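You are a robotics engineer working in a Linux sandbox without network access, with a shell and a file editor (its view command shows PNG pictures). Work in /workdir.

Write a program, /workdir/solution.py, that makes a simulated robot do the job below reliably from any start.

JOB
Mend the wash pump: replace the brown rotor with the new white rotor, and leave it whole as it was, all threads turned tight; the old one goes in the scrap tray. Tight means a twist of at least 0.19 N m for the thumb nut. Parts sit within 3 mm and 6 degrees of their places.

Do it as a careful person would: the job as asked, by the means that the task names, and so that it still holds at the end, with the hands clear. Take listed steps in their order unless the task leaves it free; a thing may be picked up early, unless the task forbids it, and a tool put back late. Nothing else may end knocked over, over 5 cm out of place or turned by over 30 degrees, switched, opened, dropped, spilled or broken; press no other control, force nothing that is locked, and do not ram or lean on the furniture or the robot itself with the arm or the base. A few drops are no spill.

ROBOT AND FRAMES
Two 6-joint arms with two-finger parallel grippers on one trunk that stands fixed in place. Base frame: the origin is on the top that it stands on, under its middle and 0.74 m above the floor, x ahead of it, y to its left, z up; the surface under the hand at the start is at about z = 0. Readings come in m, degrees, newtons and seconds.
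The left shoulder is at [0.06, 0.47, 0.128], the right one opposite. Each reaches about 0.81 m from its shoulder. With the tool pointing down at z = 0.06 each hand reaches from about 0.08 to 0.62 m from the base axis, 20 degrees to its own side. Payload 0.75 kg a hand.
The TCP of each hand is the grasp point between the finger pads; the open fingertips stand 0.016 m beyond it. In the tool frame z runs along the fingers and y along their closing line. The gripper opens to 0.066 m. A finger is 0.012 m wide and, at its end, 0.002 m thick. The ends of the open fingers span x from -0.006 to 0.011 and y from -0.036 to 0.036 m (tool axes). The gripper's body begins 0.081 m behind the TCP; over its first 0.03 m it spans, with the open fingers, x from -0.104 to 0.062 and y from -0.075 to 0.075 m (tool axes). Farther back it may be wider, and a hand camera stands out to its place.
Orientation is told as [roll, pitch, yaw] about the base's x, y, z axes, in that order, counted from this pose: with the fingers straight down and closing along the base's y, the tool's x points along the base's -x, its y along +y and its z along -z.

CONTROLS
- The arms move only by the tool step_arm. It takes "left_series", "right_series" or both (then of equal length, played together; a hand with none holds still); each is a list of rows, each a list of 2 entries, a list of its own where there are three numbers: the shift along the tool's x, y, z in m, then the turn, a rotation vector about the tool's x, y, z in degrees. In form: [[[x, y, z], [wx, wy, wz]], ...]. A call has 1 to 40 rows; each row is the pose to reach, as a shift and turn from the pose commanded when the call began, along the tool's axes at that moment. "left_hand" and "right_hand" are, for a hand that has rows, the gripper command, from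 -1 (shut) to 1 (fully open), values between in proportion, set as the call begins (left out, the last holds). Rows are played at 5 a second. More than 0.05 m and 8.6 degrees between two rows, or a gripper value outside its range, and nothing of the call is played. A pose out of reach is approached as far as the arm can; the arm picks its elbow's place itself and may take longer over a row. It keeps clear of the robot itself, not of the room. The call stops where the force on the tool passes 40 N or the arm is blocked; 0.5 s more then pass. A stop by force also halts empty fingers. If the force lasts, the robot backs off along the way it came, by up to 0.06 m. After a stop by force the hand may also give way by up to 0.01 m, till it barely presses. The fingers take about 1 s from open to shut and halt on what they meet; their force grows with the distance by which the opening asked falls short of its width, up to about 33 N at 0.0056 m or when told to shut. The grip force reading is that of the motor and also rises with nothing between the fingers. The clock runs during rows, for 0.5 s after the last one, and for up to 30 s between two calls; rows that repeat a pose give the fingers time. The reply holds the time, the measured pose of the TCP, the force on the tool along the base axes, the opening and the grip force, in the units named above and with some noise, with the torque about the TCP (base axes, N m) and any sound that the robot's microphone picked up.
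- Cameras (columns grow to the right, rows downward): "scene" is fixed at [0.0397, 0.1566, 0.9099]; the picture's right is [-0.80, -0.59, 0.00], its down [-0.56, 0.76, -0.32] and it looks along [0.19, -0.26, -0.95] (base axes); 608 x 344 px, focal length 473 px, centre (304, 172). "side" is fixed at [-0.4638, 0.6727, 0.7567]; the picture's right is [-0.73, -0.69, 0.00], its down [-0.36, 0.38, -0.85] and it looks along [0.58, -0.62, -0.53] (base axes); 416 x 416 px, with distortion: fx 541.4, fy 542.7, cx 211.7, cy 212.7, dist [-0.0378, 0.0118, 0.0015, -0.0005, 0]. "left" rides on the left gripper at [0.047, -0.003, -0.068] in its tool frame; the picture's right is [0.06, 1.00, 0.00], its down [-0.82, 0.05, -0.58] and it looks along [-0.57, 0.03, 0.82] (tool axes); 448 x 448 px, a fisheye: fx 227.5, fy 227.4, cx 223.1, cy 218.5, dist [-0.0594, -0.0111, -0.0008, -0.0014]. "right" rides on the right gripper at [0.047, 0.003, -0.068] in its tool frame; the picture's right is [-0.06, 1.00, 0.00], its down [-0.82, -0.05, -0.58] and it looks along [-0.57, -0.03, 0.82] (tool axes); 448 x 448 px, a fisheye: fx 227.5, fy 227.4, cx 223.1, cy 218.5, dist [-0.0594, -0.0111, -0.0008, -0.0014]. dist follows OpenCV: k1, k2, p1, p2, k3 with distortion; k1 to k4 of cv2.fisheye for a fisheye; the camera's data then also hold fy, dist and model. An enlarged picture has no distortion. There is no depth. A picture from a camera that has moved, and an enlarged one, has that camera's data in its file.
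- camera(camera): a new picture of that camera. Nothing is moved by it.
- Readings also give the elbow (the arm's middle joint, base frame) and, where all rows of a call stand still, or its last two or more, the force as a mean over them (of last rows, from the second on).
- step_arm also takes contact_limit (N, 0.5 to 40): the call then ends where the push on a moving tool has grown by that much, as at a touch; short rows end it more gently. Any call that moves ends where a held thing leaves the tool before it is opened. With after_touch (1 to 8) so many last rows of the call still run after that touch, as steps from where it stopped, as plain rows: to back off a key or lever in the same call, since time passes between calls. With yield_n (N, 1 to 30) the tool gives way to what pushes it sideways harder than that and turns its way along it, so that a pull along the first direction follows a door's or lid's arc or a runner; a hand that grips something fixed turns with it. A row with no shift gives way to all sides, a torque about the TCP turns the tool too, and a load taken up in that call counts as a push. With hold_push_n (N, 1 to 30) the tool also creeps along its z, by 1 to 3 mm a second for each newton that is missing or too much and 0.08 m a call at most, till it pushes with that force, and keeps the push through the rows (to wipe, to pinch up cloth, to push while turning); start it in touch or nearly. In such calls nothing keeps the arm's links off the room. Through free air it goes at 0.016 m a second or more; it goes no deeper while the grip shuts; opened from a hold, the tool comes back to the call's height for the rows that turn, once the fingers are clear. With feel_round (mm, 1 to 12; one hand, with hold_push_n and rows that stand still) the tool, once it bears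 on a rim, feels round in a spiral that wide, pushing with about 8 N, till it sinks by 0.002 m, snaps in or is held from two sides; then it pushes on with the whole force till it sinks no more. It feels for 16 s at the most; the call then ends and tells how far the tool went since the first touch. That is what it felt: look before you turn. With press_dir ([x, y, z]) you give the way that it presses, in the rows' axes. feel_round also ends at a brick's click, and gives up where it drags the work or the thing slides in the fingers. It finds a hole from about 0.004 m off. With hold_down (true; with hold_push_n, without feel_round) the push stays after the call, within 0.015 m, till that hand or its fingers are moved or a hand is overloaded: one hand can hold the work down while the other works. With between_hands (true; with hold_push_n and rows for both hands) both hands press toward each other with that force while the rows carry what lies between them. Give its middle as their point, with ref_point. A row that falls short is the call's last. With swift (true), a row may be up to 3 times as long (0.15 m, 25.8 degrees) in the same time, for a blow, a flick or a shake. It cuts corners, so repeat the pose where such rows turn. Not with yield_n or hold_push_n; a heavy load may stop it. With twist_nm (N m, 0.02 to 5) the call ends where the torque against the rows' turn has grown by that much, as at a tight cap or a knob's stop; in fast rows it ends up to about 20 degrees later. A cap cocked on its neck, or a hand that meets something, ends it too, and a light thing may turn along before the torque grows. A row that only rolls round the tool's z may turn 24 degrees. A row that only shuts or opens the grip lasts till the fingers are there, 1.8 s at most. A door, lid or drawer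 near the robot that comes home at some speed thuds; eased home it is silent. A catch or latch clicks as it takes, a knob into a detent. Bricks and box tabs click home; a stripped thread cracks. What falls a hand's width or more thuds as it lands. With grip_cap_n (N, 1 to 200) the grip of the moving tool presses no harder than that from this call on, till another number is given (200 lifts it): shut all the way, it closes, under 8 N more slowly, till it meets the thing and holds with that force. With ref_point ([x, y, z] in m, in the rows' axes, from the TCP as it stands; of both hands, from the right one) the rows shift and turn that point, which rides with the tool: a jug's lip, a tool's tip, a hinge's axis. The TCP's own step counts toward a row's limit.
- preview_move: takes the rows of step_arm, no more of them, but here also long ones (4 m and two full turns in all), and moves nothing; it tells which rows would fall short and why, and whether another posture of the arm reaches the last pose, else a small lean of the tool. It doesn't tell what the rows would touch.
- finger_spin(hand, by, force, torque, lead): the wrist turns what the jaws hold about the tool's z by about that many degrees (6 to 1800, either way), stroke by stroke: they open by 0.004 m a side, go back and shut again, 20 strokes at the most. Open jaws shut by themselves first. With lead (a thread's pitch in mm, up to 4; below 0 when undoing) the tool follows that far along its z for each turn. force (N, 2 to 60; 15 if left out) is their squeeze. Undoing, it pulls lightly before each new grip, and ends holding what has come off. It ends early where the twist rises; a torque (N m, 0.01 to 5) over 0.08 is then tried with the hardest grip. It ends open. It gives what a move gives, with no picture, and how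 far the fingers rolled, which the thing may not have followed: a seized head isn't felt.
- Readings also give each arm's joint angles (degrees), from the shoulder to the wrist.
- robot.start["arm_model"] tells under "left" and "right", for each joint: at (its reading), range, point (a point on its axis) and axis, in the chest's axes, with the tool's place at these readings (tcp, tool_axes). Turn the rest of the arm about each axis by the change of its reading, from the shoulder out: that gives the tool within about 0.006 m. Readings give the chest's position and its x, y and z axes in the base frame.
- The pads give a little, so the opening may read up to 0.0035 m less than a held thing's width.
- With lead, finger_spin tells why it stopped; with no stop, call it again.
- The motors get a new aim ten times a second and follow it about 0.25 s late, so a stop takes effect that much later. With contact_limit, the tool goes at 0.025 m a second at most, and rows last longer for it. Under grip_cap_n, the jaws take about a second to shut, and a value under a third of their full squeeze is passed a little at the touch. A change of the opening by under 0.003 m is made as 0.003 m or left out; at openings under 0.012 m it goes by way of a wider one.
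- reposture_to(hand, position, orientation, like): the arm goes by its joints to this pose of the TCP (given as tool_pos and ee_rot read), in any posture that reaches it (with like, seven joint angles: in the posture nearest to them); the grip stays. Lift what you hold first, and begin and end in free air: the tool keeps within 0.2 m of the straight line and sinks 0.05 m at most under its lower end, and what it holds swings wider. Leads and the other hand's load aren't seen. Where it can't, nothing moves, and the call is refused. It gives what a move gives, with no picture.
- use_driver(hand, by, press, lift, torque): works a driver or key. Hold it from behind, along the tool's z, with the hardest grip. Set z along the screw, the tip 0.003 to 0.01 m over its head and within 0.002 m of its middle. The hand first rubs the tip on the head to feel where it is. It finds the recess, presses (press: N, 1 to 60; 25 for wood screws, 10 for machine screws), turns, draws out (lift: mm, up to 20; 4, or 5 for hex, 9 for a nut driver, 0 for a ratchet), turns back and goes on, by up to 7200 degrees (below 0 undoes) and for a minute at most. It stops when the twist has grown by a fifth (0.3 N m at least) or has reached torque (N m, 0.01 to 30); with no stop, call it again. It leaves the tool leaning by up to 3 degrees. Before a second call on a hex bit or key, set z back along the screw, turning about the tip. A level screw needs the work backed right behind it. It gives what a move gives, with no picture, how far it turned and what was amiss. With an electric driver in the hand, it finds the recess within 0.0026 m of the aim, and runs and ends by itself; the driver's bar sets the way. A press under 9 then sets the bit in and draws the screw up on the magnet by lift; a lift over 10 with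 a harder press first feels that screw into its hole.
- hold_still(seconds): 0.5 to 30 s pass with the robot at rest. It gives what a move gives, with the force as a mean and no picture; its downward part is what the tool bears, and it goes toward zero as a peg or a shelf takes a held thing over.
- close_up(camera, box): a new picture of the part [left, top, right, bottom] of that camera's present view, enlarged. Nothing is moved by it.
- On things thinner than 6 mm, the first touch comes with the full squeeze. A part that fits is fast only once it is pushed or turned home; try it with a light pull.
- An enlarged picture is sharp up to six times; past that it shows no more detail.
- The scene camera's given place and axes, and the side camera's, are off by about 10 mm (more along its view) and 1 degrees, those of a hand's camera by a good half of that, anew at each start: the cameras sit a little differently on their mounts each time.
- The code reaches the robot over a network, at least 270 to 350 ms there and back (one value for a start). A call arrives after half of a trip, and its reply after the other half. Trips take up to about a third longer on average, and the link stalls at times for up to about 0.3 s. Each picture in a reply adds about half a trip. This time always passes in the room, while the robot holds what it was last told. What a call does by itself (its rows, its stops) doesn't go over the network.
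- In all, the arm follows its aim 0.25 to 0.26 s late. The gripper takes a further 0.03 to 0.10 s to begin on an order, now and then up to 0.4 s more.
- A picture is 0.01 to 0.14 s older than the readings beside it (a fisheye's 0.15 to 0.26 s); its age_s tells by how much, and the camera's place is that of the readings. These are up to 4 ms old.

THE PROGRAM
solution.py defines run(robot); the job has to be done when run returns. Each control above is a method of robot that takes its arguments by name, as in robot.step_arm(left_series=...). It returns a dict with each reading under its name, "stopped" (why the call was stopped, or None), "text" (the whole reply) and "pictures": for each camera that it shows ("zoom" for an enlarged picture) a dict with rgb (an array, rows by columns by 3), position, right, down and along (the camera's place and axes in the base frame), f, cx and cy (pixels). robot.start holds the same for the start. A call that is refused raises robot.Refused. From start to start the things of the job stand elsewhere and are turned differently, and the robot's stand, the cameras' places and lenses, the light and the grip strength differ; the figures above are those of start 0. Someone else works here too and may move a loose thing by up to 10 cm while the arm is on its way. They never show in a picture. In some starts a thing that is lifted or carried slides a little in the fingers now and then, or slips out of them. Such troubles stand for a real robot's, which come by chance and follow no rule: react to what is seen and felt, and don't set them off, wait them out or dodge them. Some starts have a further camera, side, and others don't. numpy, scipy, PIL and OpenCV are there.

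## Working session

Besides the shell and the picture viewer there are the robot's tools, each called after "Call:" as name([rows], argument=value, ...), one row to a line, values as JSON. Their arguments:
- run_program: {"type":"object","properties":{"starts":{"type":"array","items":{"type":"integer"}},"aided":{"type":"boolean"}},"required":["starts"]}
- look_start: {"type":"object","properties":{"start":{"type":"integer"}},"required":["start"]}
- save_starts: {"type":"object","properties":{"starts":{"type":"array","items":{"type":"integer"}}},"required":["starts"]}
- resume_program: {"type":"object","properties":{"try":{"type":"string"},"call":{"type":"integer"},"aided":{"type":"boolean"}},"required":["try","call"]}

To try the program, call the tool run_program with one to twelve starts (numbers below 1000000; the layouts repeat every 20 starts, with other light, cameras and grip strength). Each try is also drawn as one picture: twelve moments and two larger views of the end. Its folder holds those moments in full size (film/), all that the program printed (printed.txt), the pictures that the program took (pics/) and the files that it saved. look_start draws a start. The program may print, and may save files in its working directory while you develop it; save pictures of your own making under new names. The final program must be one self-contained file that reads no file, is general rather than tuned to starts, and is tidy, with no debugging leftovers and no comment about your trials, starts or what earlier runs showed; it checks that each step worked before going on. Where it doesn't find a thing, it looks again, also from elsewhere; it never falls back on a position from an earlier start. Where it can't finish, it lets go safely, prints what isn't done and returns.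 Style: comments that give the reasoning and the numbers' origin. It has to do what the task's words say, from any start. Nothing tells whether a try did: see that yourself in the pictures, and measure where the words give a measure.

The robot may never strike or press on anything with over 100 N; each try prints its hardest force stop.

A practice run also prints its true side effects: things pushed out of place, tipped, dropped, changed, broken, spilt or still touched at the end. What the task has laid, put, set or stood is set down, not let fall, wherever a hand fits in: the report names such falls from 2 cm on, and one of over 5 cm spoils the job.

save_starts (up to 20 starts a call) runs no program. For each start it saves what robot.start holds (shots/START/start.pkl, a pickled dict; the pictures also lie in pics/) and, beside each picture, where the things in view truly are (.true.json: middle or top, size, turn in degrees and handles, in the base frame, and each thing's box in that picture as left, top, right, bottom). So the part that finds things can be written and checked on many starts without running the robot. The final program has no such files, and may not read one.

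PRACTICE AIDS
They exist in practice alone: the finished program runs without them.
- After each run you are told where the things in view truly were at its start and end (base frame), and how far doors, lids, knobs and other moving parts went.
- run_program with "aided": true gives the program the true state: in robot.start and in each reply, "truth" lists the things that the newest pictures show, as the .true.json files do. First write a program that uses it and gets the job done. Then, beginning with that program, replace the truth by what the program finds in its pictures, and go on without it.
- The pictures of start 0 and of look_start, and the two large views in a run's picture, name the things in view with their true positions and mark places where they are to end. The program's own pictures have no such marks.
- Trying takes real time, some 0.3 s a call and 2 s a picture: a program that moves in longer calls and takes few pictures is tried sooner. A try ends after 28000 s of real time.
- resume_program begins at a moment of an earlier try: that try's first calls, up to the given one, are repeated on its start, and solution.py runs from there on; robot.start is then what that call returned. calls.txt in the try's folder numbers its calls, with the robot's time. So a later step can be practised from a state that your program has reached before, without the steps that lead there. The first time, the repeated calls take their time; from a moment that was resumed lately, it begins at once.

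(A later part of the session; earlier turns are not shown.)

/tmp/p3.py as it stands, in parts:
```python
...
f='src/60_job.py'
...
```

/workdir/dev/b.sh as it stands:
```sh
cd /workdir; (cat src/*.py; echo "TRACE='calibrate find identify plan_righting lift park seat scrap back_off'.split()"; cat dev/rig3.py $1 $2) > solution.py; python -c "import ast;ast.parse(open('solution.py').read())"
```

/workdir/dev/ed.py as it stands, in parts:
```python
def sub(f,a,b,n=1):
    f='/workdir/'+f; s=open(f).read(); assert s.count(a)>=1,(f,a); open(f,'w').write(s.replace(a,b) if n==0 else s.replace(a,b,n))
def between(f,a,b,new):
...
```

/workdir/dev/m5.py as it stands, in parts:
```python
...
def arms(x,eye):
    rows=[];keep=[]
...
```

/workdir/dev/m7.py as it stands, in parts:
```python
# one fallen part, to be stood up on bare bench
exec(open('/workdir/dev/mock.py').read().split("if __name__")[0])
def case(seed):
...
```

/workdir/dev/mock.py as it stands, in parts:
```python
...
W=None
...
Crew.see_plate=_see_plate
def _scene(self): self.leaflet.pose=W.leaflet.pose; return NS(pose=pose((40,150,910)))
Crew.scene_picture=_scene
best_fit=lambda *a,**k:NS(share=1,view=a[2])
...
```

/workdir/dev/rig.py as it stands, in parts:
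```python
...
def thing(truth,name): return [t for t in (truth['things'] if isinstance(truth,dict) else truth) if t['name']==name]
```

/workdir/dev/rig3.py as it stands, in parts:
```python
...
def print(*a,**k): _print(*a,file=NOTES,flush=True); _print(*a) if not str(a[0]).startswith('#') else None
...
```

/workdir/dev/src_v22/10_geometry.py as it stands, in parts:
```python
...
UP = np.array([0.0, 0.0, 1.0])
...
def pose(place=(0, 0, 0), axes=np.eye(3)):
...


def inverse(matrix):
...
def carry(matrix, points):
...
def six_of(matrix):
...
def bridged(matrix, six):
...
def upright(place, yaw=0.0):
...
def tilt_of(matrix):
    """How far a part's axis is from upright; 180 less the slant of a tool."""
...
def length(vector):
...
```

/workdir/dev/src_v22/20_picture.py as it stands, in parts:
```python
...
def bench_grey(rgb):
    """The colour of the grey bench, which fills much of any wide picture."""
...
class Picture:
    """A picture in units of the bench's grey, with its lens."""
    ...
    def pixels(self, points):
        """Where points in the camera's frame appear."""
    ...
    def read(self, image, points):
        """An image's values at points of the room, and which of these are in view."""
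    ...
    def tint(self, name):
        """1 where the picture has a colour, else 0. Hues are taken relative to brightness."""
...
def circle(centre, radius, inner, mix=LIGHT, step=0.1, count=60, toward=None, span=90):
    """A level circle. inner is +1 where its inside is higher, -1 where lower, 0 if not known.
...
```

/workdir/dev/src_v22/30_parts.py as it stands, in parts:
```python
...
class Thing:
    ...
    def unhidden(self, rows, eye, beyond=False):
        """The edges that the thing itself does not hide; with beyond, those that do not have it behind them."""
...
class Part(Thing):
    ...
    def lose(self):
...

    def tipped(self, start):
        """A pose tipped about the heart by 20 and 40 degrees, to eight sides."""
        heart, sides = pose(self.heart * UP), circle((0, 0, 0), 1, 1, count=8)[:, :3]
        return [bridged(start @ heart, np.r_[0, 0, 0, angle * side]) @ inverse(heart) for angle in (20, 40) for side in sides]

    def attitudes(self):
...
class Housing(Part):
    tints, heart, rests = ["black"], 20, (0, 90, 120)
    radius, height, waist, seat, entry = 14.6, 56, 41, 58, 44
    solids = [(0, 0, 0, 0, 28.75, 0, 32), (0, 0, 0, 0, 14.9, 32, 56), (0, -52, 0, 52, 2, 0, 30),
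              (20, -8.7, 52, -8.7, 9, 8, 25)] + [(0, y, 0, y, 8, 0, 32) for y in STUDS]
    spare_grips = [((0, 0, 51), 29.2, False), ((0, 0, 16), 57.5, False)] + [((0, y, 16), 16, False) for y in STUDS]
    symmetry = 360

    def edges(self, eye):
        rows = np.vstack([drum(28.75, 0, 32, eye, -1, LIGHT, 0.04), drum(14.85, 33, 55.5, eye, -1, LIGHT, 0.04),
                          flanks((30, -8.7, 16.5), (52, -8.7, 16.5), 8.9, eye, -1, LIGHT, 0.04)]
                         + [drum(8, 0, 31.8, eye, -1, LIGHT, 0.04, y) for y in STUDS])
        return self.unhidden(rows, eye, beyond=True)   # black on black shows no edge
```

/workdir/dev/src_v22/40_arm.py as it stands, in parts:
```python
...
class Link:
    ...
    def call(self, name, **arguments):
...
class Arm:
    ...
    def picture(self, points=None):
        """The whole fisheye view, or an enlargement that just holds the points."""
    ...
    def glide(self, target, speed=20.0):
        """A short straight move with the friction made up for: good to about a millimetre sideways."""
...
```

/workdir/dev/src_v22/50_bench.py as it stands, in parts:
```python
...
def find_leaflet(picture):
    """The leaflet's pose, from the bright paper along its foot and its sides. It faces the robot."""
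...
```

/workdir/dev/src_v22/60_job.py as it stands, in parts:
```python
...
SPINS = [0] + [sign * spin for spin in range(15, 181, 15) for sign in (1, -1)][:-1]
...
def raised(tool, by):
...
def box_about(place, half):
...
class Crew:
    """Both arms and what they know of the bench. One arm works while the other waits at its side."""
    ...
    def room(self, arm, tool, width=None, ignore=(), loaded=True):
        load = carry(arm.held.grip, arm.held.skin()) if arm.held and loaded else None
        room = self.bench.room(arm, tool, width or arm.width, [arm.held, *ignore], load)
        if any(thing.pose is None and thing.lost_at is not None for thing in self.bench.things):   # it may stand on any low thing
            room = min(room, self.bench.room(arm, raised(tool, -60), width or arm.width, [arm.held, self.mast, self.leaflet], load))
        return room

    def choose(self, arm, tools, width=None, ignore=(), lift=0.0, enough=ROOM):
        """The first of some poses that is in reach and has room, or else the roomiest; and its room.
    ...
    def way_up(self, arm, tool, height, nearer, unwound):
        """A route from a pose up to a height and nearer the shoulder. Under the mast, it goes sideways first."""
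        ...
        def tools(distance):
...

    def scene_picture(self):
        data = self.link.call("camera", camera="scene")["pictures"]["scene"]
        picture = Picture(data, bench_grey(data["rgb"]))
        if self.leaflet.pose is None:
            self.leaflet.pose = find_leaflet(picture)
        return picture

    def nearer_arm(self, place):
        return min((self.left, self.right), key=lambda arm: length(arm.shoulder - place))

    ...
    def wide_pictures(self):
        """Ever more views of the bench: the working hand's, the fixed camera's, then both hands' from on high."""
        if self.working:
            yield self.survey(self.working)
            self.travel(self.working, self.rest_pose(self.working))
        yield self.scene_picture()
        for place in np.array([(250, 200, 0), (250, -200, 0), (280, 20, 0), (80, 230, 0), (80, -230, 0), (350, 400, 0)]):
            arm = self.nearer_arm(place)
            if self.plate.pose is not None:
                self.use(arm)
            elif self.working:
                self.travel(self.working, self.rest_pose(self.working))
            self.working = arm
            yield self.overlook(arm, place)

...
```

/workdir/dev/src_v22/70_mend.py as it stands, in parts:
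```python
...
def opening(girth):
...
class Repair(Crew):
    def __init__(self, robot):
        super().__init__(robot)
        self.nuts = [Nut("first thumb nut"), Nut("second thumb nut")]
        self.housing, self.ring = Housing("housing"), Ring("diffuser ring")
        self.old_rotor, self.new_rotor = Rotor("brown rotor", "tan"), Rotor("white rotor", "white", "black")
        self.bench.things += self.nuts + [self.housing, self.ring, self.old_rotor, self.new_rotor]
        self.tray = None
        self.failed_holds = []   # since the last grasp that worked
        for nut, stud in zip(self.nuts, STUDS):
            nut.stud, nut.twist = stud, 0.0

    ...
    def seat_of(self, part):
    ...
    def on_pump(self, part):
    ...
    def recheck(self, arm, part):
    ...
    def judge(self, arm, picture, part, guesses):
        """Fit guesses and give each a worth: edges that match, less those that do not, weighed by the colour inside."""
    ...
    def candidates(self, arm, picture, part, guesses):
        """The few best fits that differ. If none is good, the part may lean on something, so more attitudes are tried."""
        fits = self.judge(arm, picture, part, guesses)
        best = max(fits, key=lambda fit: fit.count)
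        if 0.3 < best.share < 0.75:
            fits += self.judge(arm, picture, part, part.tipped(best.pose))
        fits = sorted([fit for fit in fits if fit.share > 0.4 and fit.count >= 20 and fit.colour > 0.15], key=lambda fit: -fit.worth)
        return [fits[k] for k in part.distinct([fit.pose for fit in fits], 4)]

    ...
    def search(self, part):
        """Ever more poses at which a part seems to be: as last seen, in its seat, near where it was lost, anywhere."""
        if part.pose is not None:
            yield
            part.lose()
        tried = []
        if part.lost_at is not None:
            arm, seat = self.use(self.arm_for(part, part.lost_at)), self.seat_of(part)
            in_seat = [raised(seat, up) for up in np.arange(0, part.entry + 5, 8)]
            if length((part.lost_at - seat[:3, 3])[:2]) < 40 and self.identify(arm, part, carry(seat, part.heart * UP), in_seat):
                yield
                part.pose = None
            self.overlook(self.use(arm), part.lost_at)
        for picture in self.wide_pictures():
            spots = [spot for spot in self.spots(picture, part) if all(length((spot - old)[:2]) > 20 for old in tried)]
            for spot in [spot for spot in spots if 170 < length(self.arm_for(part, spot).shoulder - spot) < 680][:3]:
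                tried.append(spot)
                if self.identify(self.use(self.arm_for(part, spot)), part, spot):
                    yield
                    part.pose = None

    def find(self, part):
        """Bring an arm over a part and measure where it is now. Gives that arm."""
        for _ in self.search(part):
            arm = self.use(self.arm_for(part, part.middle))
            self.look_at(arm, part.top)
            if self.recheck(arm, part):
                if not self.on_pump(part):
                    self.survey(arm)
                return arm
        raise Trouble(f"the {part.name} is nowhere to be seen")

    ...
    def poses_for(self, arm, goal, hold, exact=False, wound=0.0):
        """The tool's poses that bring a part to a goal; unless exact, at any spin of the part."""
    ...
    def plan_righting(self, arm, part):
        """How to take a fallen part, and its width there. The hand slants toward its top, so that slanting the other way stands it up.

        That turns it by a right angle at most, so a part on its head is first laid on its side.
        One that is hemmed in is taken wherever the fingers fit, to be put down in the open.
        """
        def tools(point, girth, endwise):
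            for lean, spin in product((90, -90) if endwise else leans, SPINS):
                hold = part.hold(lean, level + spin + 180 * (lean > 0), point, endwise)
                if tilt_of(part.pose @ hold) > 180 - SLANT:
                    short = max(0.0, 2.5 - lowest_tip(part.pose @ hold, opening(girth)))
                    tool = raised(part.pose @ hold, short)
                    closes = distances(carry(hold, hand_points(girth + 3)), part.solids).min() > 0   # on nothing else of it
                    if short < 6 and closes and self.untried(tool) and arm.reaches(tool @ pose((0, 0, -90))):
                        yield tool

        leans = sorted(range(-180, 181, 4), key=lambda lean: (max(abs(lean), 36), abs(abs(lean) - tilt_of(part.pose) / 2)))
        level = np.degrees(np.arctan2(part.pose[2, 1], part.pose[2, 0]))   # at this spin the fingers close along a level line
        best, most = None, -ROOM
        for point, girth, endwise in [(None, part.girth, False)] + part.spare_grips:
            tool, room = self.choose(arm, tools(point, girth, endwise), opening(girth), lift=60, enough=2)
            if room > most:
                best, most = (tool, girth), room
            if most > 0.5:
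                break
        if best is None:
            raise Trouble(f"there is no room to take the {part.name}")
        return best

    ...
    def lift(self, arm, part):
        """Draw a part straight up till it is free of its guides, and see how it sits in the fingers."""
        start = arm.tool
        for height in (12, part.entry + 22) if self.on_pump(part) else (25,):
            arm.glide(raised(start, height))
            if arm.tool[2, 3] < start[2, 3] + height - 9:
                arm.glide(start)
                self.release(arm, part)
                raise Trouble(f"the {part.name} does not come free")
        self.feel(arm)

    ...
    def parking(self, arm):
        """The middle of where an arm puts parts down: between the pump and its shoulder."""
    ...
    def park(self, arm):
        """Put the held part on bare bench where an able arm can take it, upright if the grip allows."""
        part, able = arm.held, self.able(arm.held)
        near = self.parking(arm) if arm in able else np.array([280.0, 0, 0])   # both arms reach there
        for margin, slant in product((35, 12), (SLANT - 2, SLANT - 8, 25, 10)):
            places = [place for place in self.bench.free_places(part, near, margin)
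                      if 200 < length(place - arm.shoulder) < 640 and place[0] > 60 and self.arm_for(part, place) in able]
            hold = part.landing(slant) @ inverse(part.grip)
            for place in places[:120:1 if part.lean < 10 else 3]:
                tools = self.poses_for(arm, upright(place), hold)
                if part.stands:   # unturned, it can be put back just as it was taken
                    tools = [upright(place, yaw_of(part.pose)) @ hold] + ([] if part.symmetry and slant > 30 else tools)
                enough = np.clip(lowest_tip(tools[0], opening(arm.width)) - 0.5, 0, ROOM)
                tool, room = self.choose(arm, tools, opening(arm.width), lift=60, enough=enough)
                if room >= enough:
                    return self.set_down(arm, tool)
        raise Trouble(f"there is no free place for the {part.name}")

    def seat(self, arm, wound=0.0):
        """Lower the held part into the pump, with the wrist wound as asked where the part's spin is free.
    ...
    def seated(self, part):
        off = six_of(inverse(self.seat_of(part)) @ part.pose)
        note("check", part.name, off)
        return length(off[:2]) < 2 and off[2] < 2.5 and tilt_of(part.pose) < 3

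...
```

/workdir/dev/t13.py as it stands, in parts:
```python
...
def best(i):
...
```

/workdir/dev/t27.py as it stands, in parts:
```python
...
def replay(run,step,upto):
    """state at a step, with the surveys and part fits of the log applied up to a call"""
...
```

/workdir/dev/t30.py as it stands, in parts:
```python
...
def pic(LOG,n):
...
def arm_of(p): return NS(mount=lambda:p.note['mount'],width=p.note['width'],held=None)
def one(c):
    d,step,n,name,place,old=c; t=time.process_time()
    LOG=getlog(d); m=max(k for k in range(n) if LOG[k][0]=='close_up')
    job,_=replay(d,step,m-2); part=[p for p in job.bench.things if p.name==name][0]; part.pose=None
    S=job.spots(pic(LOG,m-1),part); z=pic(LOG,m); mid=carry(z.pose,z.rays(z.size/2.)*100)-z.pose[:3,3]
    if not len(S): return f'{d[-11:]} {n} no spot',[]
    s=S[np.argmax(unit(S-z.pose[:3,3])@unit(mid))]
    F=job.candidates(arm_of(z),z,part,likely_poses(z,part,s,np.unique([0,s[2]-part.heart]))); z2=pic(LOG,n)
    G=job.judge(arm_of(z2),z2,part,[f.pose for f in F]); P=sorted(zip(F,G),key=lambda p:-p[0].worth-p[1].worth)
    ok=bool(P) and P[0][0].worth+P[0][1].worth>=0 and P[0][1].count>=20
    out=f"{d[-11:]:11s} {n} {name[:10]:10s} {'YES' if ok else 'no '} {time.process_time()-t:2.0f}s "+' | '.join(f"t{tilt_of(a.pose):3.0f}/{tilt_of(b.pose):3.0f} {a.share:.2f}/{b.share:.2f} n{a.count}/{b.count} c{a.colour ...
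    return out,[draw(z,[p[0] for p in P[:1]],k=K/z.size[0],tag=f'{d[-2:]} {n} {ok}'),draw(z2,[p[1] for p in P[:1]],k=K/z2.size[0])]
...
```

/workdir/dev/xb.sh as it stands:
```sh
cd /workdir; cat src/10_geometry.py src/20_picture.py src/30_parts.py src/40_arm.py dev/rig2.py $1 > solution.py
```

```bash
cd /workdir && python - <<'E'
exec(open('dev/ed.py').read())
# 1. housing
sub('src/30_parts.py','''["black"], 20, (0, 90, 120)''','''["black"], 20, (0, 90, 120, 135, 180)''')
sub('src/30_parts.py','''        return self.unhidden(rows, eye, beyond=True)   # black on black shows no edge''','''        return self.unhidden(rows, eye, beyond=True)   # black on black shows no edge

    def refined(self, picture, view):
        """Only the outlet tells which way round it is, and that has few edges: so look on which side it is black."""
        outlet, black = list(product((34, 39, 44, 49), (-12.7, -4.7), (12.5, 20.5))), picture.tint("black")
        views = [view, view @ upright((0, 0, 0), 180)]
        readings = [picture.read(black, carry(picture.pose @ each, outlet)) for each in views]
        here, opposite = (np.mean((1 - dark) * seen) for dark, seen in readings)   # the shares that are not black
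        return views[int(here > opposite + 0.4)]''')
sub('src/30_parts.py','''    def tipped(self, start):
        """A pose tipped about the heart by 20 and 40 degrees, to eight sides."""
        heart, sides = pose(self.heart * UP), circle((0, 0, 0), 1, 1, count=8)[:, :3]
        return [bridged(start @ heart, np.r_[0, 0, 0, angle * side]) @ inverse(heart) for angle in (20, 40) for side in sides]
''','''    def tipped(self, start, height, angles):
        """A pose tipped to eight sides, about the point of its axis at a height."""
        pivot, sides = pose(height * UP), circle((0, 0, 0), 1, 1, count=8)[:, :3]
        return [bridged(start @ pivot, np.r_[0, 0, 0, angle * side]) @ inverse(pivot) for angle in angles for side in sides]
''')
sub('src/70_mend.py','part.tipped(best.pose))','part.tipped(best.pose, part.heart, (20, 40)))')
sub('src/70_mend.py','''        return length(off[:2]) < 2 and off[2] < 2.5 and tilt_of(part.pose) < 3''','''        spun = part.symmetry and (off[5] + part.symmetry / 2) % part.symmetry - part.symmetry / 2
        return length(off[:2]) < 2 and off[2] < 2.5 and tilt_of(part.pose) < 3 and abs(spun) < 5.5''')
# 3, 4. search
sub('src/70_mend.py','''        if part.pose is not None:
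            yield
            part.lose()
''','''        if part.pose is not None:
            if part.stands:
                yield
            part.lose()
''')
sub('src/70_mend.py','''            in_seat = [raised(seat, up) for up in np.arange(0, part.entry + 5, 8)]
''','''            in_seat = [raised(seat, up) for up in np.arange(0, part.entry + 5, 8)]
            in_seat += part.tipped(raised(seat, part.entry - 5), 0, [22])   # cocked where it first meets its guides
''')
sub('src/70_mend.py','''            if self.recheck(arm, part):
                if not''','''            if self.recheck(arm, part) or not part.stands:   # a fallen part has just been seen from two sides
                if not''')
# 5. lift
sub('src/70_mend.py','''        for height in (12, part.entry + 22) if self.on_pump(part) else (25,):
            arm.glide(raised(start, height))
            if arm.tool[2, 3] < start[2, 3] + height - 9:''','''        for height in (12, part.entry + 22) if self.on_pump(part) else (25,):
            arm.glide(raised(start, height))
            if arm.tool[2, 3] < start[2, 3] + max(2, height - 17):   # a stretched arm trails by over a centimetre''')
# 2. righting
sub('src/70_mend.py','''        def tools(point, girth, endwise):
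            for lean, spin in product((90, -90) if endwise else leans, SPINS):
''','''        def tools(leans, point, girth, endwise):
            for lean, spin in product([lean for lean in leans if not endwise or abs(lean) == 90], SPINS):
''')
sub('src/70_mend.py','''        leans = sorted(range(-180, 181, 4), key=lambda lean: (max(abs(lean), 36), abs(abs(lean) - tilt_of(part.pose) / 2)))
''','''        leans = sorted(range(-178, 179, 4), key=lambda lean: (max(abs(lean), 38), abs(abs(lean) - tilt_of(part.pose) / 2)))
        good, poor = [lean for lean in leans if abs(lean) < 100], [lean for lean in leans if abs(lean) > 100]
''')
sub('src/70_mend.py','''        for point, girth, endwise in [(None, part.girth, False)] + part.spare_grips:
            tool, room = self.choose(arm, tools(point, girth, endwise), opening(girth), lift=60, enough=2)''','''        for leans, (point, girth, endwise) in product((good, poor), [(None, part.girth, False)] + part.spare_grips):
            tool, room = self.choose(arm, tools(leans, point, girth, endwise), opening(girth), lift=60, enough=2)''')
# lost margin
sub('src/60_job.py','''        if any(thing.pose is None and thing.lost_at is not None for thing in self.bench.things):   # it may stand on any low thing
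            room = min(room, self.bench.room(arm, raised(tool, -60), width or arm.width, [arm.held, self.mast, self.leaflet], load))
''','''        for part in self.bench.things:
            if part.pose is None and part.lost_at is not None:   # it may lie on any low thing, with a corner sticking up
                lower = raised(tool, -max(60, 1.5 * part.height))
                room = min(room, self.bench.room(arm, lower, width or arm.width, [arm.held, self.mast, self.leaflet], load))
''')
# 6. scene enlargement
between('src/60_job.py','    def scene_picture(self):','    def nearer_arm','''    def scene_pictures(self):
        """The fixed camera's whole view, then an enlargement of the bench between the arms."""
        data = self.link.call("camera", camera="scene")["pictures"]["scene"]
        grey = bench_grey(data["rgb"])
        whole = Picture(data, grey)
        if self.leaflet.pose is None:
            self.leaflet.pose = find_leaflet(whole)
        yield whole
        corners = whole.pixels(carry(inverse(whole.pose), box_about((220, 50, 0), 200)))
        box = np.clip([corners.min(0), corners.max(0)], 0, whole.size).astype(int).ravel().tolist()
        yield Picture(self.link.call("close_up", camera="scene", box=box)["pictures"]["zoom"], grey)

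''')
sub('src/60_job.py','        yield self.scene_picture()\n','        yield from self.scene_pictures()\n')
sub('dev/mock.py','''def _scene(self): self.leaflet.pose=W.leaflet.pose; return NS(pose=pose((40,150,910)))
Crew.scene_picture=_scene''','''def _scene(self): self.leaflet.pose=W.leaflet.pose; return [NS(pose=pose((40,150,910)))]
Crew.scene_pictures=_scene''')
E
grep -n scene_picture src/*.py; (time K=2 OMP_NUM_THREADS=1 timeout 560 python dev/m7.py 0:24) 2>&1 | cut -c1-220
```

```text
src/60_job.py:179:    def scene_pictures(self):
src/60_job.py:205:        yield from self.scene_pictures()
0 ok cpu 22 2 DROP housing [43. 96. 28.] 0 [('l', 29, 24)]
1 ok cpu 44 2 DROP housing [102. -56.  32.] 140 [('r', 58, 138), ('r', 58, 134), ('r', 16, 98)]
2 FAIL cpu 49 2 DROP housing [188. -22.  28.] 180 []
      10 >> the left arm has no clear way; trying again
      17 >> the left arm has no clear way; trying again
      24 STOP the left arm has no clear way
3 ok cpu 14 2 DROP housing [ 19. 198.  28.] 180 [('l', 58, 158), ('l', 29, 74)]
4 ok cpu 43 2 DROP housing [128.  66.  31.] 135 [('l', 16, 114), ('l', 58, 174), ('l', 29, 74)]
      !! hit motor take>straddle -6.2
5 ok cpu 31 2 DROP housing [444. 171.  28.] 0 [('l', 29, 0)]
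6 ok cpu 34 2 DROP housing [292. 142.  28.] 180 [('l', 58, 146), ('l', 29, 46)]
7 FAIL cpu 90 2 DROP housing [126. -86.  32.] 140 [('r', 58, 134), ('r', 58, 134), ('r', 58, 134), ('r', 58, 134), ('r', 58, 134), ('r', 58, 134), ('r', 58, 134), ('r', 58, 134), ('r', 58, 134), ('r', 58, 134), ('r', 58,
      35 set housing [ 296. -272.   32.] 89 -> 140
      62 set housing [ 120. -224.   32.] 89 -> 140
      89 set housing [ 296. -272.   32.] 89 -> 140
      116 set housing [ 120. -224.   32.] 89 -> 140
      143 set housing [ 296. -272.   32.] 89 -> 140
      170 set housing [ 120. -224.   32.] 89 -> 140
      197 set housing [ 296. -272.   32.] 89 -> 140
      224 set housing [ 120. -224.   32.] 89 -> 140
      251 set housing [ 296. -272.   32.] 89 -> 140
      278 set housing [ 120. -224.   32.] 89 -> 140
      305 set housing [ 296. -272.   32.] 89 -> 140
      332 set housing [ 120. -224.   32.] 89 -> 140
      359 set housing [ 296. -272.   32.] 89 -> 140
      386 set housing [ 120. -224.   32.] 89 -> 140
      413 set housing [ 296. -272.   32.] 89 -> 140
      440 set housing [ 120. -224.   32.] 89 -> 140
      467 set housing [ 296. -272.   32.] 89 -> 140
      494 set housing [ 120. -224.   32.] 89 -> 140
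      521 set housing [ 296. -272.   32.] 89 -> 140
      548 set housing [ 120. -224.   32.] 89 -> 140
      575 set housing [ 296. -272.   32.] 89 -> 140
      602 set housing [ 120. -224.   32.] 89 -> 140
      629 set housing [ 296. -272.   32.] 89 -> 140
      656 set housing [ 120. -224.   32.] 89 -> 140
      683 set housing [ 296. -272.   32.] 89 -> 140
      685 STOP attempt after attempt has failed
8 ok cpu 31 2 DROP housing [ 46. 106.  31.] 135 [('l', 16, 90)]
9 ok cpu 14 2 DROP housing [284.  18.  32.] 140 [('l', 58, 138), ('l', 16, 98)]
10 ok cpu 6 2 DROP housing [164. -32.  28.] 0 [('r', 29, 0)]
11 ok cpu 28 2 DROP housing [277. 287.  28.] 0 [('l', 29, 0)]
12 ok cpu 32 2 DROP housing [212. 170.  32.] 140 [('l', 16, 98)]
13 ok cpu 8 2 DROP housing [356. -57.  28.] 0 [('r', 29, 0)]
14 ok cpu 8 2 DROP housing [261. 291.  27.] 120 [('l', 16, 86)]
15 ok cpu 10 2 DROP housing [243. 175.  27.] 120 [('l', 29, 74)]
16 ok cpu 28 2 DROP housing [119. 140.  29.] 90 [('l', 29, 46)]
17 ok cpu 31 2 DROP housing [103.  83.  27.] 120 [('l', 16, 98)]
18 ok cpu 6 2 DROP housing [299.  88.  28.] 0 [('l', 29, 0)]
19 ok cpu 33 2 DROP housing [400. 199.  27.] 120 [('l', 16, 106), ('l', 29, 74)]
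20 FAIL cpu 105 2 DROP housing [178. -82.  32.] 140 [('r', 58, 134), ('r', 58, 134), ('r', 58, 134), ('r', 58, 134), ('r', 58, 134), ('r', 58, 134), ('r', 58, 134), ('r', 58, 134), ('r', 58, 134), ('r', 58, 134), ('r', 5
      37 set housing [ 168. -288.   32.] 89 -> 140
      64 set housing [ 312. -304.   32.] 89 -> 140
      92 set housing [ 168. -288.   32.] 89 -> 140
      119 set housing [ 312. -304.   32.] 89 -> 140
      147 set housing [ 168. -288.   32.] 89 -> 140
      174 set housing [ 312. -304.   32.] 89 -> 140
      202 set housing [ 168. -288.   32.] 89 -> 140
      229 set housing [ 312. -304.   32.] 89 -> 140
      257 set housing [ 168. -288.   32.] 89 -> 140
      284 set housing [ 312. -304.   32.] 89 -> 140
      312 set housing [ 168. -288.   32.] 89 -> 140
      339 set housing [ 312. -304.   32.] 89 -> 140
      367 set housing [ 168. -288.   32.] 89 -> 140
      394 set housing [ 312. -304.   32.] 89 -> 140
      422 set housing [ 168. -288.   32.] 89 -> 140
      449 set housing [ 312. -304.   32.] 89 -> 140
      477 set housing [ 168. -288.   32.] 89 -> 140
      504 set housing [ 312. -304.   32.] 89 -> 140
      532 set housing [ 168. -288.   32.] 89 -> 140
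      559 set housing [ 312. -304.   32.] 89 -> 140
      587 set housing [ 168. -288.   32.] 89 -> 140
      614 set housing [ 312. -304.   32.] 89 -> 140
      642 set housing [ 168. -288.   32.] 89 -> 140
      669 set housing [ 312. -304.   32.] 89 -> 140
      697 set housing [ 168. -288.   32.] 89 -> 140
      699 STOP attempt after attempt has failed
21 ok cpu 38 2 DROP housing [123.  23.  32.] 140 [('l', 58, 138), ('l', 58, 138), ('l', 16, 98)]
22 ok cpu 44 2 DROP housing [244. -46.  32.] 140 [('l', 58, 134), ('l', 16, 98)]
23 FAIL cpu 100 2 DROP housing [ 31. 214.  28.] 180 [('l', 58, 134), ('l', 58, 134), ('l', 58, 134), ('l', 58, 134), ('l', 58, 134), ('l', 58, 134), ('l', 58, 134), ('l', 58, 134), ('l', 58, 134), ('l', 58, 134), ('l', 5
      33 set housing [328. 256.  32.] 89 -> 140
      60 set housing [248. 368.  32.] 89 -> 140
      88 set housing [328. 256.  32.] 89 -> 140
      115 set housing [248. 368.  32.] 89 -> 140
      143 set housing [328. 256.  32.] 89 -> 140
      170 set housing [248. 368.  32.] 89 -> 140
      198 set housing [328. 256.  32.] 89 -> 140
      225 set housing [248. 368.  32.] 89 -> 140
      253 set housing [328. 256.  32.] 89 -> 140
      280 set housing [248. 368.  32.] 89 -> 140
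      308 set housing [328. 256.  32.] 89 -> 140
      335 set housing [248. 368.  32.] 89 -> 140
      363 set housing [328. 256.  32.] 89 -> 140
      390 set housing [248. 368.  32.] 89 -> 140
      418 set housing [328. 256.  32.] 89 -> 140
      445 set housing [248. 368.  32.] 89 -> 140
      473 set housing [328. 256.  32.] 89 -> 140
      500 set housing [248. 368.  32.] 89 -> 140
      528 set housing [328. 256.  32.] 89 -> 140
      555 set housing [248. 368.  32.] 89 -> 140
      583 set housing [328. 256.  32.] 89 -> 140
      610 set housing [248. 368.  32.] 89 -> 140
      638 set housing [328. 256.  32.] 89 -> 140
      665 set housing [248. 368.  32.] 89 -> 140
      693 set housing [328. 256.  32.] 89 -> 140
      695 STOP attempt after attempt has failed

real	7m53.421s
user	14m8.618s
sys	0m0.384s
```

```bash
cd /workdir && python - <<'E'
exec(open('dev/ed.py').read())
sub('src/70_mend.py','''        near = self.parking(arm) if arm in able else np.array([280.0, 0, 0])   # both arms reach there
''','''        near = self.parking(arm) if arm in able else np.array([280.0, 0, 0])   # both arms reach there
        # One that stays on its side has to be taken again with the opposite slant. So it is laid across
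        # the arm, which slants to either side alike, and differently each time in case something is in the way.
        wound = (90, -90, 60, -120, 120, -60)[self.layings % 6] * (part.lean > 100)
        self.layings += part.lean > 100
''')
sub('src/70_mend.py','tools = self.poses_for(arm, upright(place), hold)\n','tools = self.poses_for(arm, upright(place), hold, wound=wound)\n')
sub('src/70_mend.py','''        self.failed_holds = []   # since the last grasp that worked
''','''        self.failed_holds = []   # since the last grasp that worked
        self.layings = 0         # how often a fallen part has been put down on its side
''')
E
cat > dev/m9.py <<'E'
exec(open('/workdir/dev/m7.py').read().split("if __name__")[0])
V=True
_t=Crew.travel
def tr(self,arm,target):
    try: _t(self,arm,target)
    except Trouble:
        print(arm.side,'from',six_of(arm.tool).round(),self.room(arm,arm.tool),'to',target[:3,3].round(),round(tilt_of(target)),self.room(arm,target),[f.name for f in traceback.extract_stack()][-6:],file=sys.stderr)
        out,back=(self.way_up(arm,t,max(arm.tool[2,3],target[2,3]),0,False) for t in (arm.tool,target))
        for t in out+back[::-1]: print('   ',t[:3,3].round(),round(tilt_of(t)),self.room(arm,t),file=sys.stderr)
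        raise
Crew.travel=tr
print(case(int(sys.argv[1])))
E
(K=2 OMP_NUM_THREADS=1 python dev/m9.py 2 2>&1 | cut -c1-220 | head -30) & (K=2 OMP_NUM_THREADS=1 python dev/m7.py 7 20 23 2>&1 | cut -c1-220 | head -30); wait
```

```text
Traceback (most recent call last):
  File "/workdir/dev/m9.py", line 1, in <module>
    exec(open('/workdir/dev/m7.py').read().split("if __name__")[0])
    ~~~~^^^^^^^^^^^^^^^^^^^^^^^^^^^^^^^^^^^^^^^^^^^^^^^^^^^^^^^^^^^
  File "<string>", line 2
    exec(open('/workdir/dev/mock.py').read().split("
                                                   ^
SyntaxError: unterminated string literal (detected at line 2)
7 ok cpu 13 2 DROP housing [126. -86.  32.] 140 [('r', 58, 134), ('r', 16, 98)]
20 ok cpu 27 2 DROP housing [178. -82.  32.] 140 [('r', 58, 134), ('r', 16, 98)]
23 ok cpu 15 2 DROP housing [ 31. 214.  28.] 180 [('l', 58, 134), ('l', 16, 98)]
```

```bash
cd /workdir && sed -i '1s/.*/exec(open("\/workdir\/dev\/m7.py").read().rsplit("if __name__",1)[0])/' dev/m9.py && (K=2 OMP_NUM_THREADS=1 python dev/m9.py 2 2>&1 | cut -c1-220 | head -30) & (cd /workdir; OMP_NUM_THREADS=1 timeout 500 python dev/t30.py "022_start88 (325|366|395|556|633|841)" "022_start86 222" "022_start99 290" "021_start61" "022_start96" 2>&1 | cut -c1-250); wait
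```

```text
left from [186.  36. 261. 109. 144.   0.] 61.208659222609555 to [176. -50. 106.] 168 7.353749977724775 ['move_part', 'find', 'search', 'identify', 'look_at', 'tr']
    [186.  36. 261.] 180 61.208659222609555
    [186.  36. 261.] 180 61.208659222609555
    [186.  36. 261.] 180 61.208659222609555
    [186.  36. 261.] 180 61.208659222609555
    [158.  28. 261.] 168 62.64318555208736
    [158.  28. 261.] 168 62.64318555208736
    [171. -30. 130.] 168 1.9827078150688564
    [176. -50. 106.] 168 7.353749977724775
left from [186.  36. 261. 109. 144.   0.] 61.20854491010629 to [176. -50. 106.] 168 7.353749977724775 ['move_part', 'find', 'search', 'identify', 'look_at', 'tr']
    [186.  36. 261.] 180 61.20854491010629
    [186.  36. 261.] 180 61.20854491010629
    [186.  36. 261.] 180 61.20854491010629
    [186.  36. 261.] 180 61.20854491010629
    [158.  28. 261.] 168 62.64313703676318
    [158.  28. 261.] 168 62.64313703676318
    [171. -30. 130.] 168 1.9827078150688564
    [176. -50. 106.] 168 7.353749977724775
left from [186.  36. 261. 109. 144.   0.] 61.20843059573521 to [176. -50. 106.] 168 7.353749977724775 ['move_part', 'find', 'search', 'identify', 'look_at', 'tr']
    [186.  36. 261.] 180 61.20843059573521
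    [186.  36. 261.] 180 61.20843059573521
    [186.  36. 261.] 180 61.20843059573521
    [186.  36. 261.] 180 61.20843059573521
    [158.  28. 261.] 168 62.643088520981905
    [158.  28. 261.] 168 62.643088520981905
    [171. -30. 130.] 168 1.9827078150688564
    [176. -50. 106.] 168 7.353749977724775
2 FAIL cpu 50 2 DROP housing [188. -22.  28.] 180 []
      10 >> the left arm has no clear way; trying again
      17 >> the left arm has no clear way; trying again
021_start61 200 housing    YES 23s t 52/ 57 0.56/0.74 n99/140 c0.95/0.95 104 | t 56/ 57 0.60/0.70 n112/140 c0.93/0.90 100   OLD t56 y158 z64 0.60/0.70 c0.93/0.90 100 
021_start61 329 white roto no   8s t177/177 0.49/0.00 n49/0 c0.86/0.38  -9 | t138/138 0.41/0.00 n52/0 c0.83/0.50 -36   OLD t63 y171 z8 0.61/0.29 c0.80/0.42 -66 
021_start61 337 white roto YES  8s t 36/ 36 0.96/0.94 n110/102 c0.51/0.22  95 | t 23/ 11 0.57/0.36 n60/45 c0.82/0.33 -92   OLD t36 y1 z5 0.96/0.94 c0.51/0.22 95 
021_start61 584 second thu YES  5s t  8/  1 0.85/0.99 n78/91 c0.85/0.98 145 | t170/171 0.60/0.74 n73/98 c1.00/0.98  87   OLD t8 y180 z-1 0.85/0.99 c0.85/0.98 145 
022_start86 222 housing    YES 19s t 58/ 58 0.84/0.67 n173/133 c0.87/0.70 160 | t133/129 0.52/0.41 n92/64 c0.87/0.74 -54   OLD t58 y149 z69 0.84/0.67 c0.87/0.70 160 
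022_start88 325 housing    YES 36s t133/134 0.78/0.74 n191/186 c0.83/0.92 222 | t 54/ 52 0.42/0.24 n80/54 c0.90/0.93 -169   OLD t133 y-150 z48 0.77/0.74 c0.84/0.92 223 
022_start88 366 housing    YES 27s t140/140 0.85/0.99 n174/214 c0.72/1.00 320 | t118/118 0.42/0.24 n80/53 c0.83/0.76 -196   OLD t140 y99 z52 0.85/0.99 c0.72/1.00 320 
022_start88 395 housing    YES 30s t135/135 0.93/0.98 n201/215 c0.97/0.98 393   OLD t135 y75 z50 0.93/0.98 c0.97/0.98 393 
022_start88 556 housing    YES 39s t135/135 0.94/0.94 n222/214 c0.88/0.99 392 | t137/139 0.47/0.47 n105/109 c0.73/0.67 -106   OLD t27 y142 z21 0.48/0.47 c0.71/0.75 -82 
022_start88 633 housing    YES 49s t135/135 0.97/0.94 n215/215 c0.99/1.00 408 | t131/151 0.43/0.46 n89/95 c0.75/0.78 -97   OLD t131 y34 z42 0.43/0.46 c0.75/0.78 -97
022_start88 841 housing    YES 64s t136/135 0.99/0.89 n213/188 c0.96/0.97 366 | t 29/ 35 0.51/0.46 n132/110 c0.79/0.72 -85   OLD t44 y60 z20 0.65/0.52 c0.79/0.86 39 
022_start96 329 brown roto YES  5s t 77/ 76 0.80/0.67 n134/85 c0.83/0.80 113   OLD t77 y176 z5 0.80/0.67 c0.83/0.80 113
022_start96 368 brown roto YES  9s t 76/ 76 0.81/0.78 n124/108 c0.87/0.95 159   OLD t76 y-120 z5 0.81/0.78 c0.87/0.95 159
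022_start96 404 brown roto YES 15s t 77/ 76 0.69/0.76 n116/111 c0.69/0.79  92   OLD t77 y23 z9 0.69/0.76 c0.69/0.79 92
022_start96 570 housing    YES 20s t 16/ 17 0.80/0.86 n204/196 c0.97/0.95 308 | t  8/  9 0.56/0.49 n149/121 c0.81/0.84 -22   OLD t16 y-71 z9 0.80/0.86 c0.97/0.95 308 
022_start99 290 brown roto no   7s t143/145 0.51/0.24 n68/30 c0.90/0.73 -91   OLD t143 y1 z116 0.51/0.24 c0.90/0.73 -91
```

```bash
cd /workdir && python - <<'E'
exec(open('dev/ed.py').read())
between('src/60_job.py','        for part in self.bench.things:\n            if part.pose is None and','        return room','''        for part in self.bench.things:
            if part.pose is None and part.lost_at is not None:   # it may lie on any low thing: keep high where that can be done
                lower = raised(tool, -max(60, 1.5 * part.height))
                room = min(room, max(-2, self.bench.room(arm, lower, width or arm.width, [arm.held, self.mast, self.leaflet], load)))
''')
E
cat > dev/t40.py <<'E'
exec(open('/workdir/dev/t30.py').read().split("def one(c)")[0])
d='/workdir/runs/022_start99'
job,LOG=replay(d,8,279); part=job.old_rotor; part.pose=None; seat=job.seat_of(part)
G=[raised(seat,up) for up in np.arange(0,part.entry+5,8)]+part.tipped(raised(seat,part.entry-5),0,[22])
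for a,b in((280,290),(288,290),(290,280)):
    z,z2=pic(LOG,a),pic(LOG,b)
    F=job.candidates(arm_of(z),z,part,G); H=job.judge(arm_of(z2),z2,part,[f.pose for f in F])
    print(a,b,' | '.join(f"t{tilt_of(a.pose):3.0f}/{tilt_of(b.pose):3.0f} {carry(b.pose,23*UP).round()} {a.share:.2f}/{b.share:.2f} n{a.count}/{b.count} c{a.colour:.2f}/{b.colour:.2f} {a.worth+b.worth:3.0f}" for a,b in zip(F,H)))
print(seat[:3,3])
E
OMP_NUM_THREADS=1 python dev/t40.py & (K=2 OMP_NUM_THREADS=1 python dev/m9.py 2 2>&1 | cut -c1-220 | head -30); wait
```

```text
280 290 t 26/ 26 [263.  72.  75.] 0.81/0.74 n83/81 c0.97/0.93 110
288 290 t 26/ 26 [263.  72.  74.] 0.85/0.69 n91/75 c0.94/0.96 110 | t 18/ 23 [274.  52.  75.] 0.43/0.22 n38/20 c0.30/0.35 -152
290 280 t 26/ 25 [264.  71.  76.] 0.79/0.83 n89/81 c0.96/0.95 124
[270.13  66.55  32.06]
2 ok cpu 47 2 DROP housing [188. -22.  28.] 180 [('l', 58, 150), ('l', 16, 90)]
      34 set housing [264. 336.  31.] 105 -> 135
      63 set housing [408. 320.  28.] 45 -> 0
```

```bash
cd /workdir && cat dev/exp_slip.py && (OMP_NUM_THREADS=1 python dev/mock.py 0 1 2>&1 | cut -c1-200); awk 'length>120' src/*.py | wc -l;  awk 'length>130' src/*.py | wc -l; python -m pyflakes --version; python -m pycodestyle --version; python -m black --version
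```

```text
# ---- experiment: let parts slip ----
SL=dict(rng=None,n=0)
def _let_go(arm,why):
    part=arm.held; arm.held=None; arm.fingers(min(66,arm.width+25)); arm.link.call('hold_still',seconds=1.0); arm.fingers(0); arm.held=part
    note('INJECT',part.name,why,part.middle,arm.width)
    if arm.has_lost: raise Slip('injected slip '+part.name+why)
_lift=Repair.lift
def _lift2(self,arm,part):
    if SL['rng'] is None:
        SL['rng']=r=np.random.default_rng(int(self.link.robot.start['pictures']['left']['rgb'].astype(np.int64).sum()))
        keys=[(n,w) for n in ('first thumb nut','second thumb nut','housing','diffuser ring') for w in (0,1)]+[('brown rotor',0),('white rotor',0)]
        p=np.array([1,1,1,1,1,1,1,1,2,2.]); SL['plan']={keys[k]:r.choice(['top','carry'],p=[.4,.6]) for k in r.choice(10,NSLIP,False,p/p.sum())}; note('PLAN',SL['plan'])
    r=SL['rng']; back=int(self.tray is not None and not isinstance(part,Rotor)); how=SL['plan'].pop((part.name,back),None)
    _lift(self,arm,part)
    if how=='carry':
        t=raised(arm.tool,45); arm.move(t); way=unit((self.plate.pose[:3,3]-t[:3,3] if not self.on_pump(part) else arm.shoulder-t[:3,3])*(1,1,0))
        arm.move(shifted(t,way*r.uniform(15,70)))
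    if how: _let_go(arm,how)
Repair.lift=_lift2
NSLIP=3
== (0, 100, 0.0) ok calls 460 cpu 33
== (1, 101, 0.0) ok calls 462 cpu 30
== (2, 102, 0.0) ok calls 459 cpu 31
== (3, 103, 0.0) ok calls 462 cpu 34
== (4, 104, 0.0) ok calls 455 cpu 31
== (5, 105, 0.0) ok calls 459 cpu 44
== (6, 106, 0.0) ok calls 461 cpu 31
== (7, 107, 0.0) ok calls 466 cpu 41
== (8, 108, 0.0) ok calls 458 cpu 30
== (9, 109, 0.0) ok calls 471 cpu 31
== (10, 110, 0.0) ok calls 467 cpu 41
== (11, 111, 0.0) ok calls 459 cpu 29
== (12, 112, 0.0) ok calls 461 cpu 29
== (13, 113, 0.0) ok calls 457 cpu 31
== (14, 114, 0.0) ok calls 461 cpu 40
== (15, 115, 0.0) ok calls 458 cpu 31
== (16, 116, 0.0) ok calls 469 cpu 45
== (17, 117, 0.0) ok calls 460 cpu 42
== (18, 118, 0.0) ok calls 457 cpu 35
== (19, 119, 0.0) ok calls 457 cpu 43
48
9
python3.13: No module named pyflakes
python3.13: No module named pycodestyle
python3.13: No module named black
```

```bash
cd /workdir && rm -rf dev/src_v23 && cp -r src dev/src_v23 && sh dev/b.sh dev/exp_slip.py
```

```text
(no output)
```

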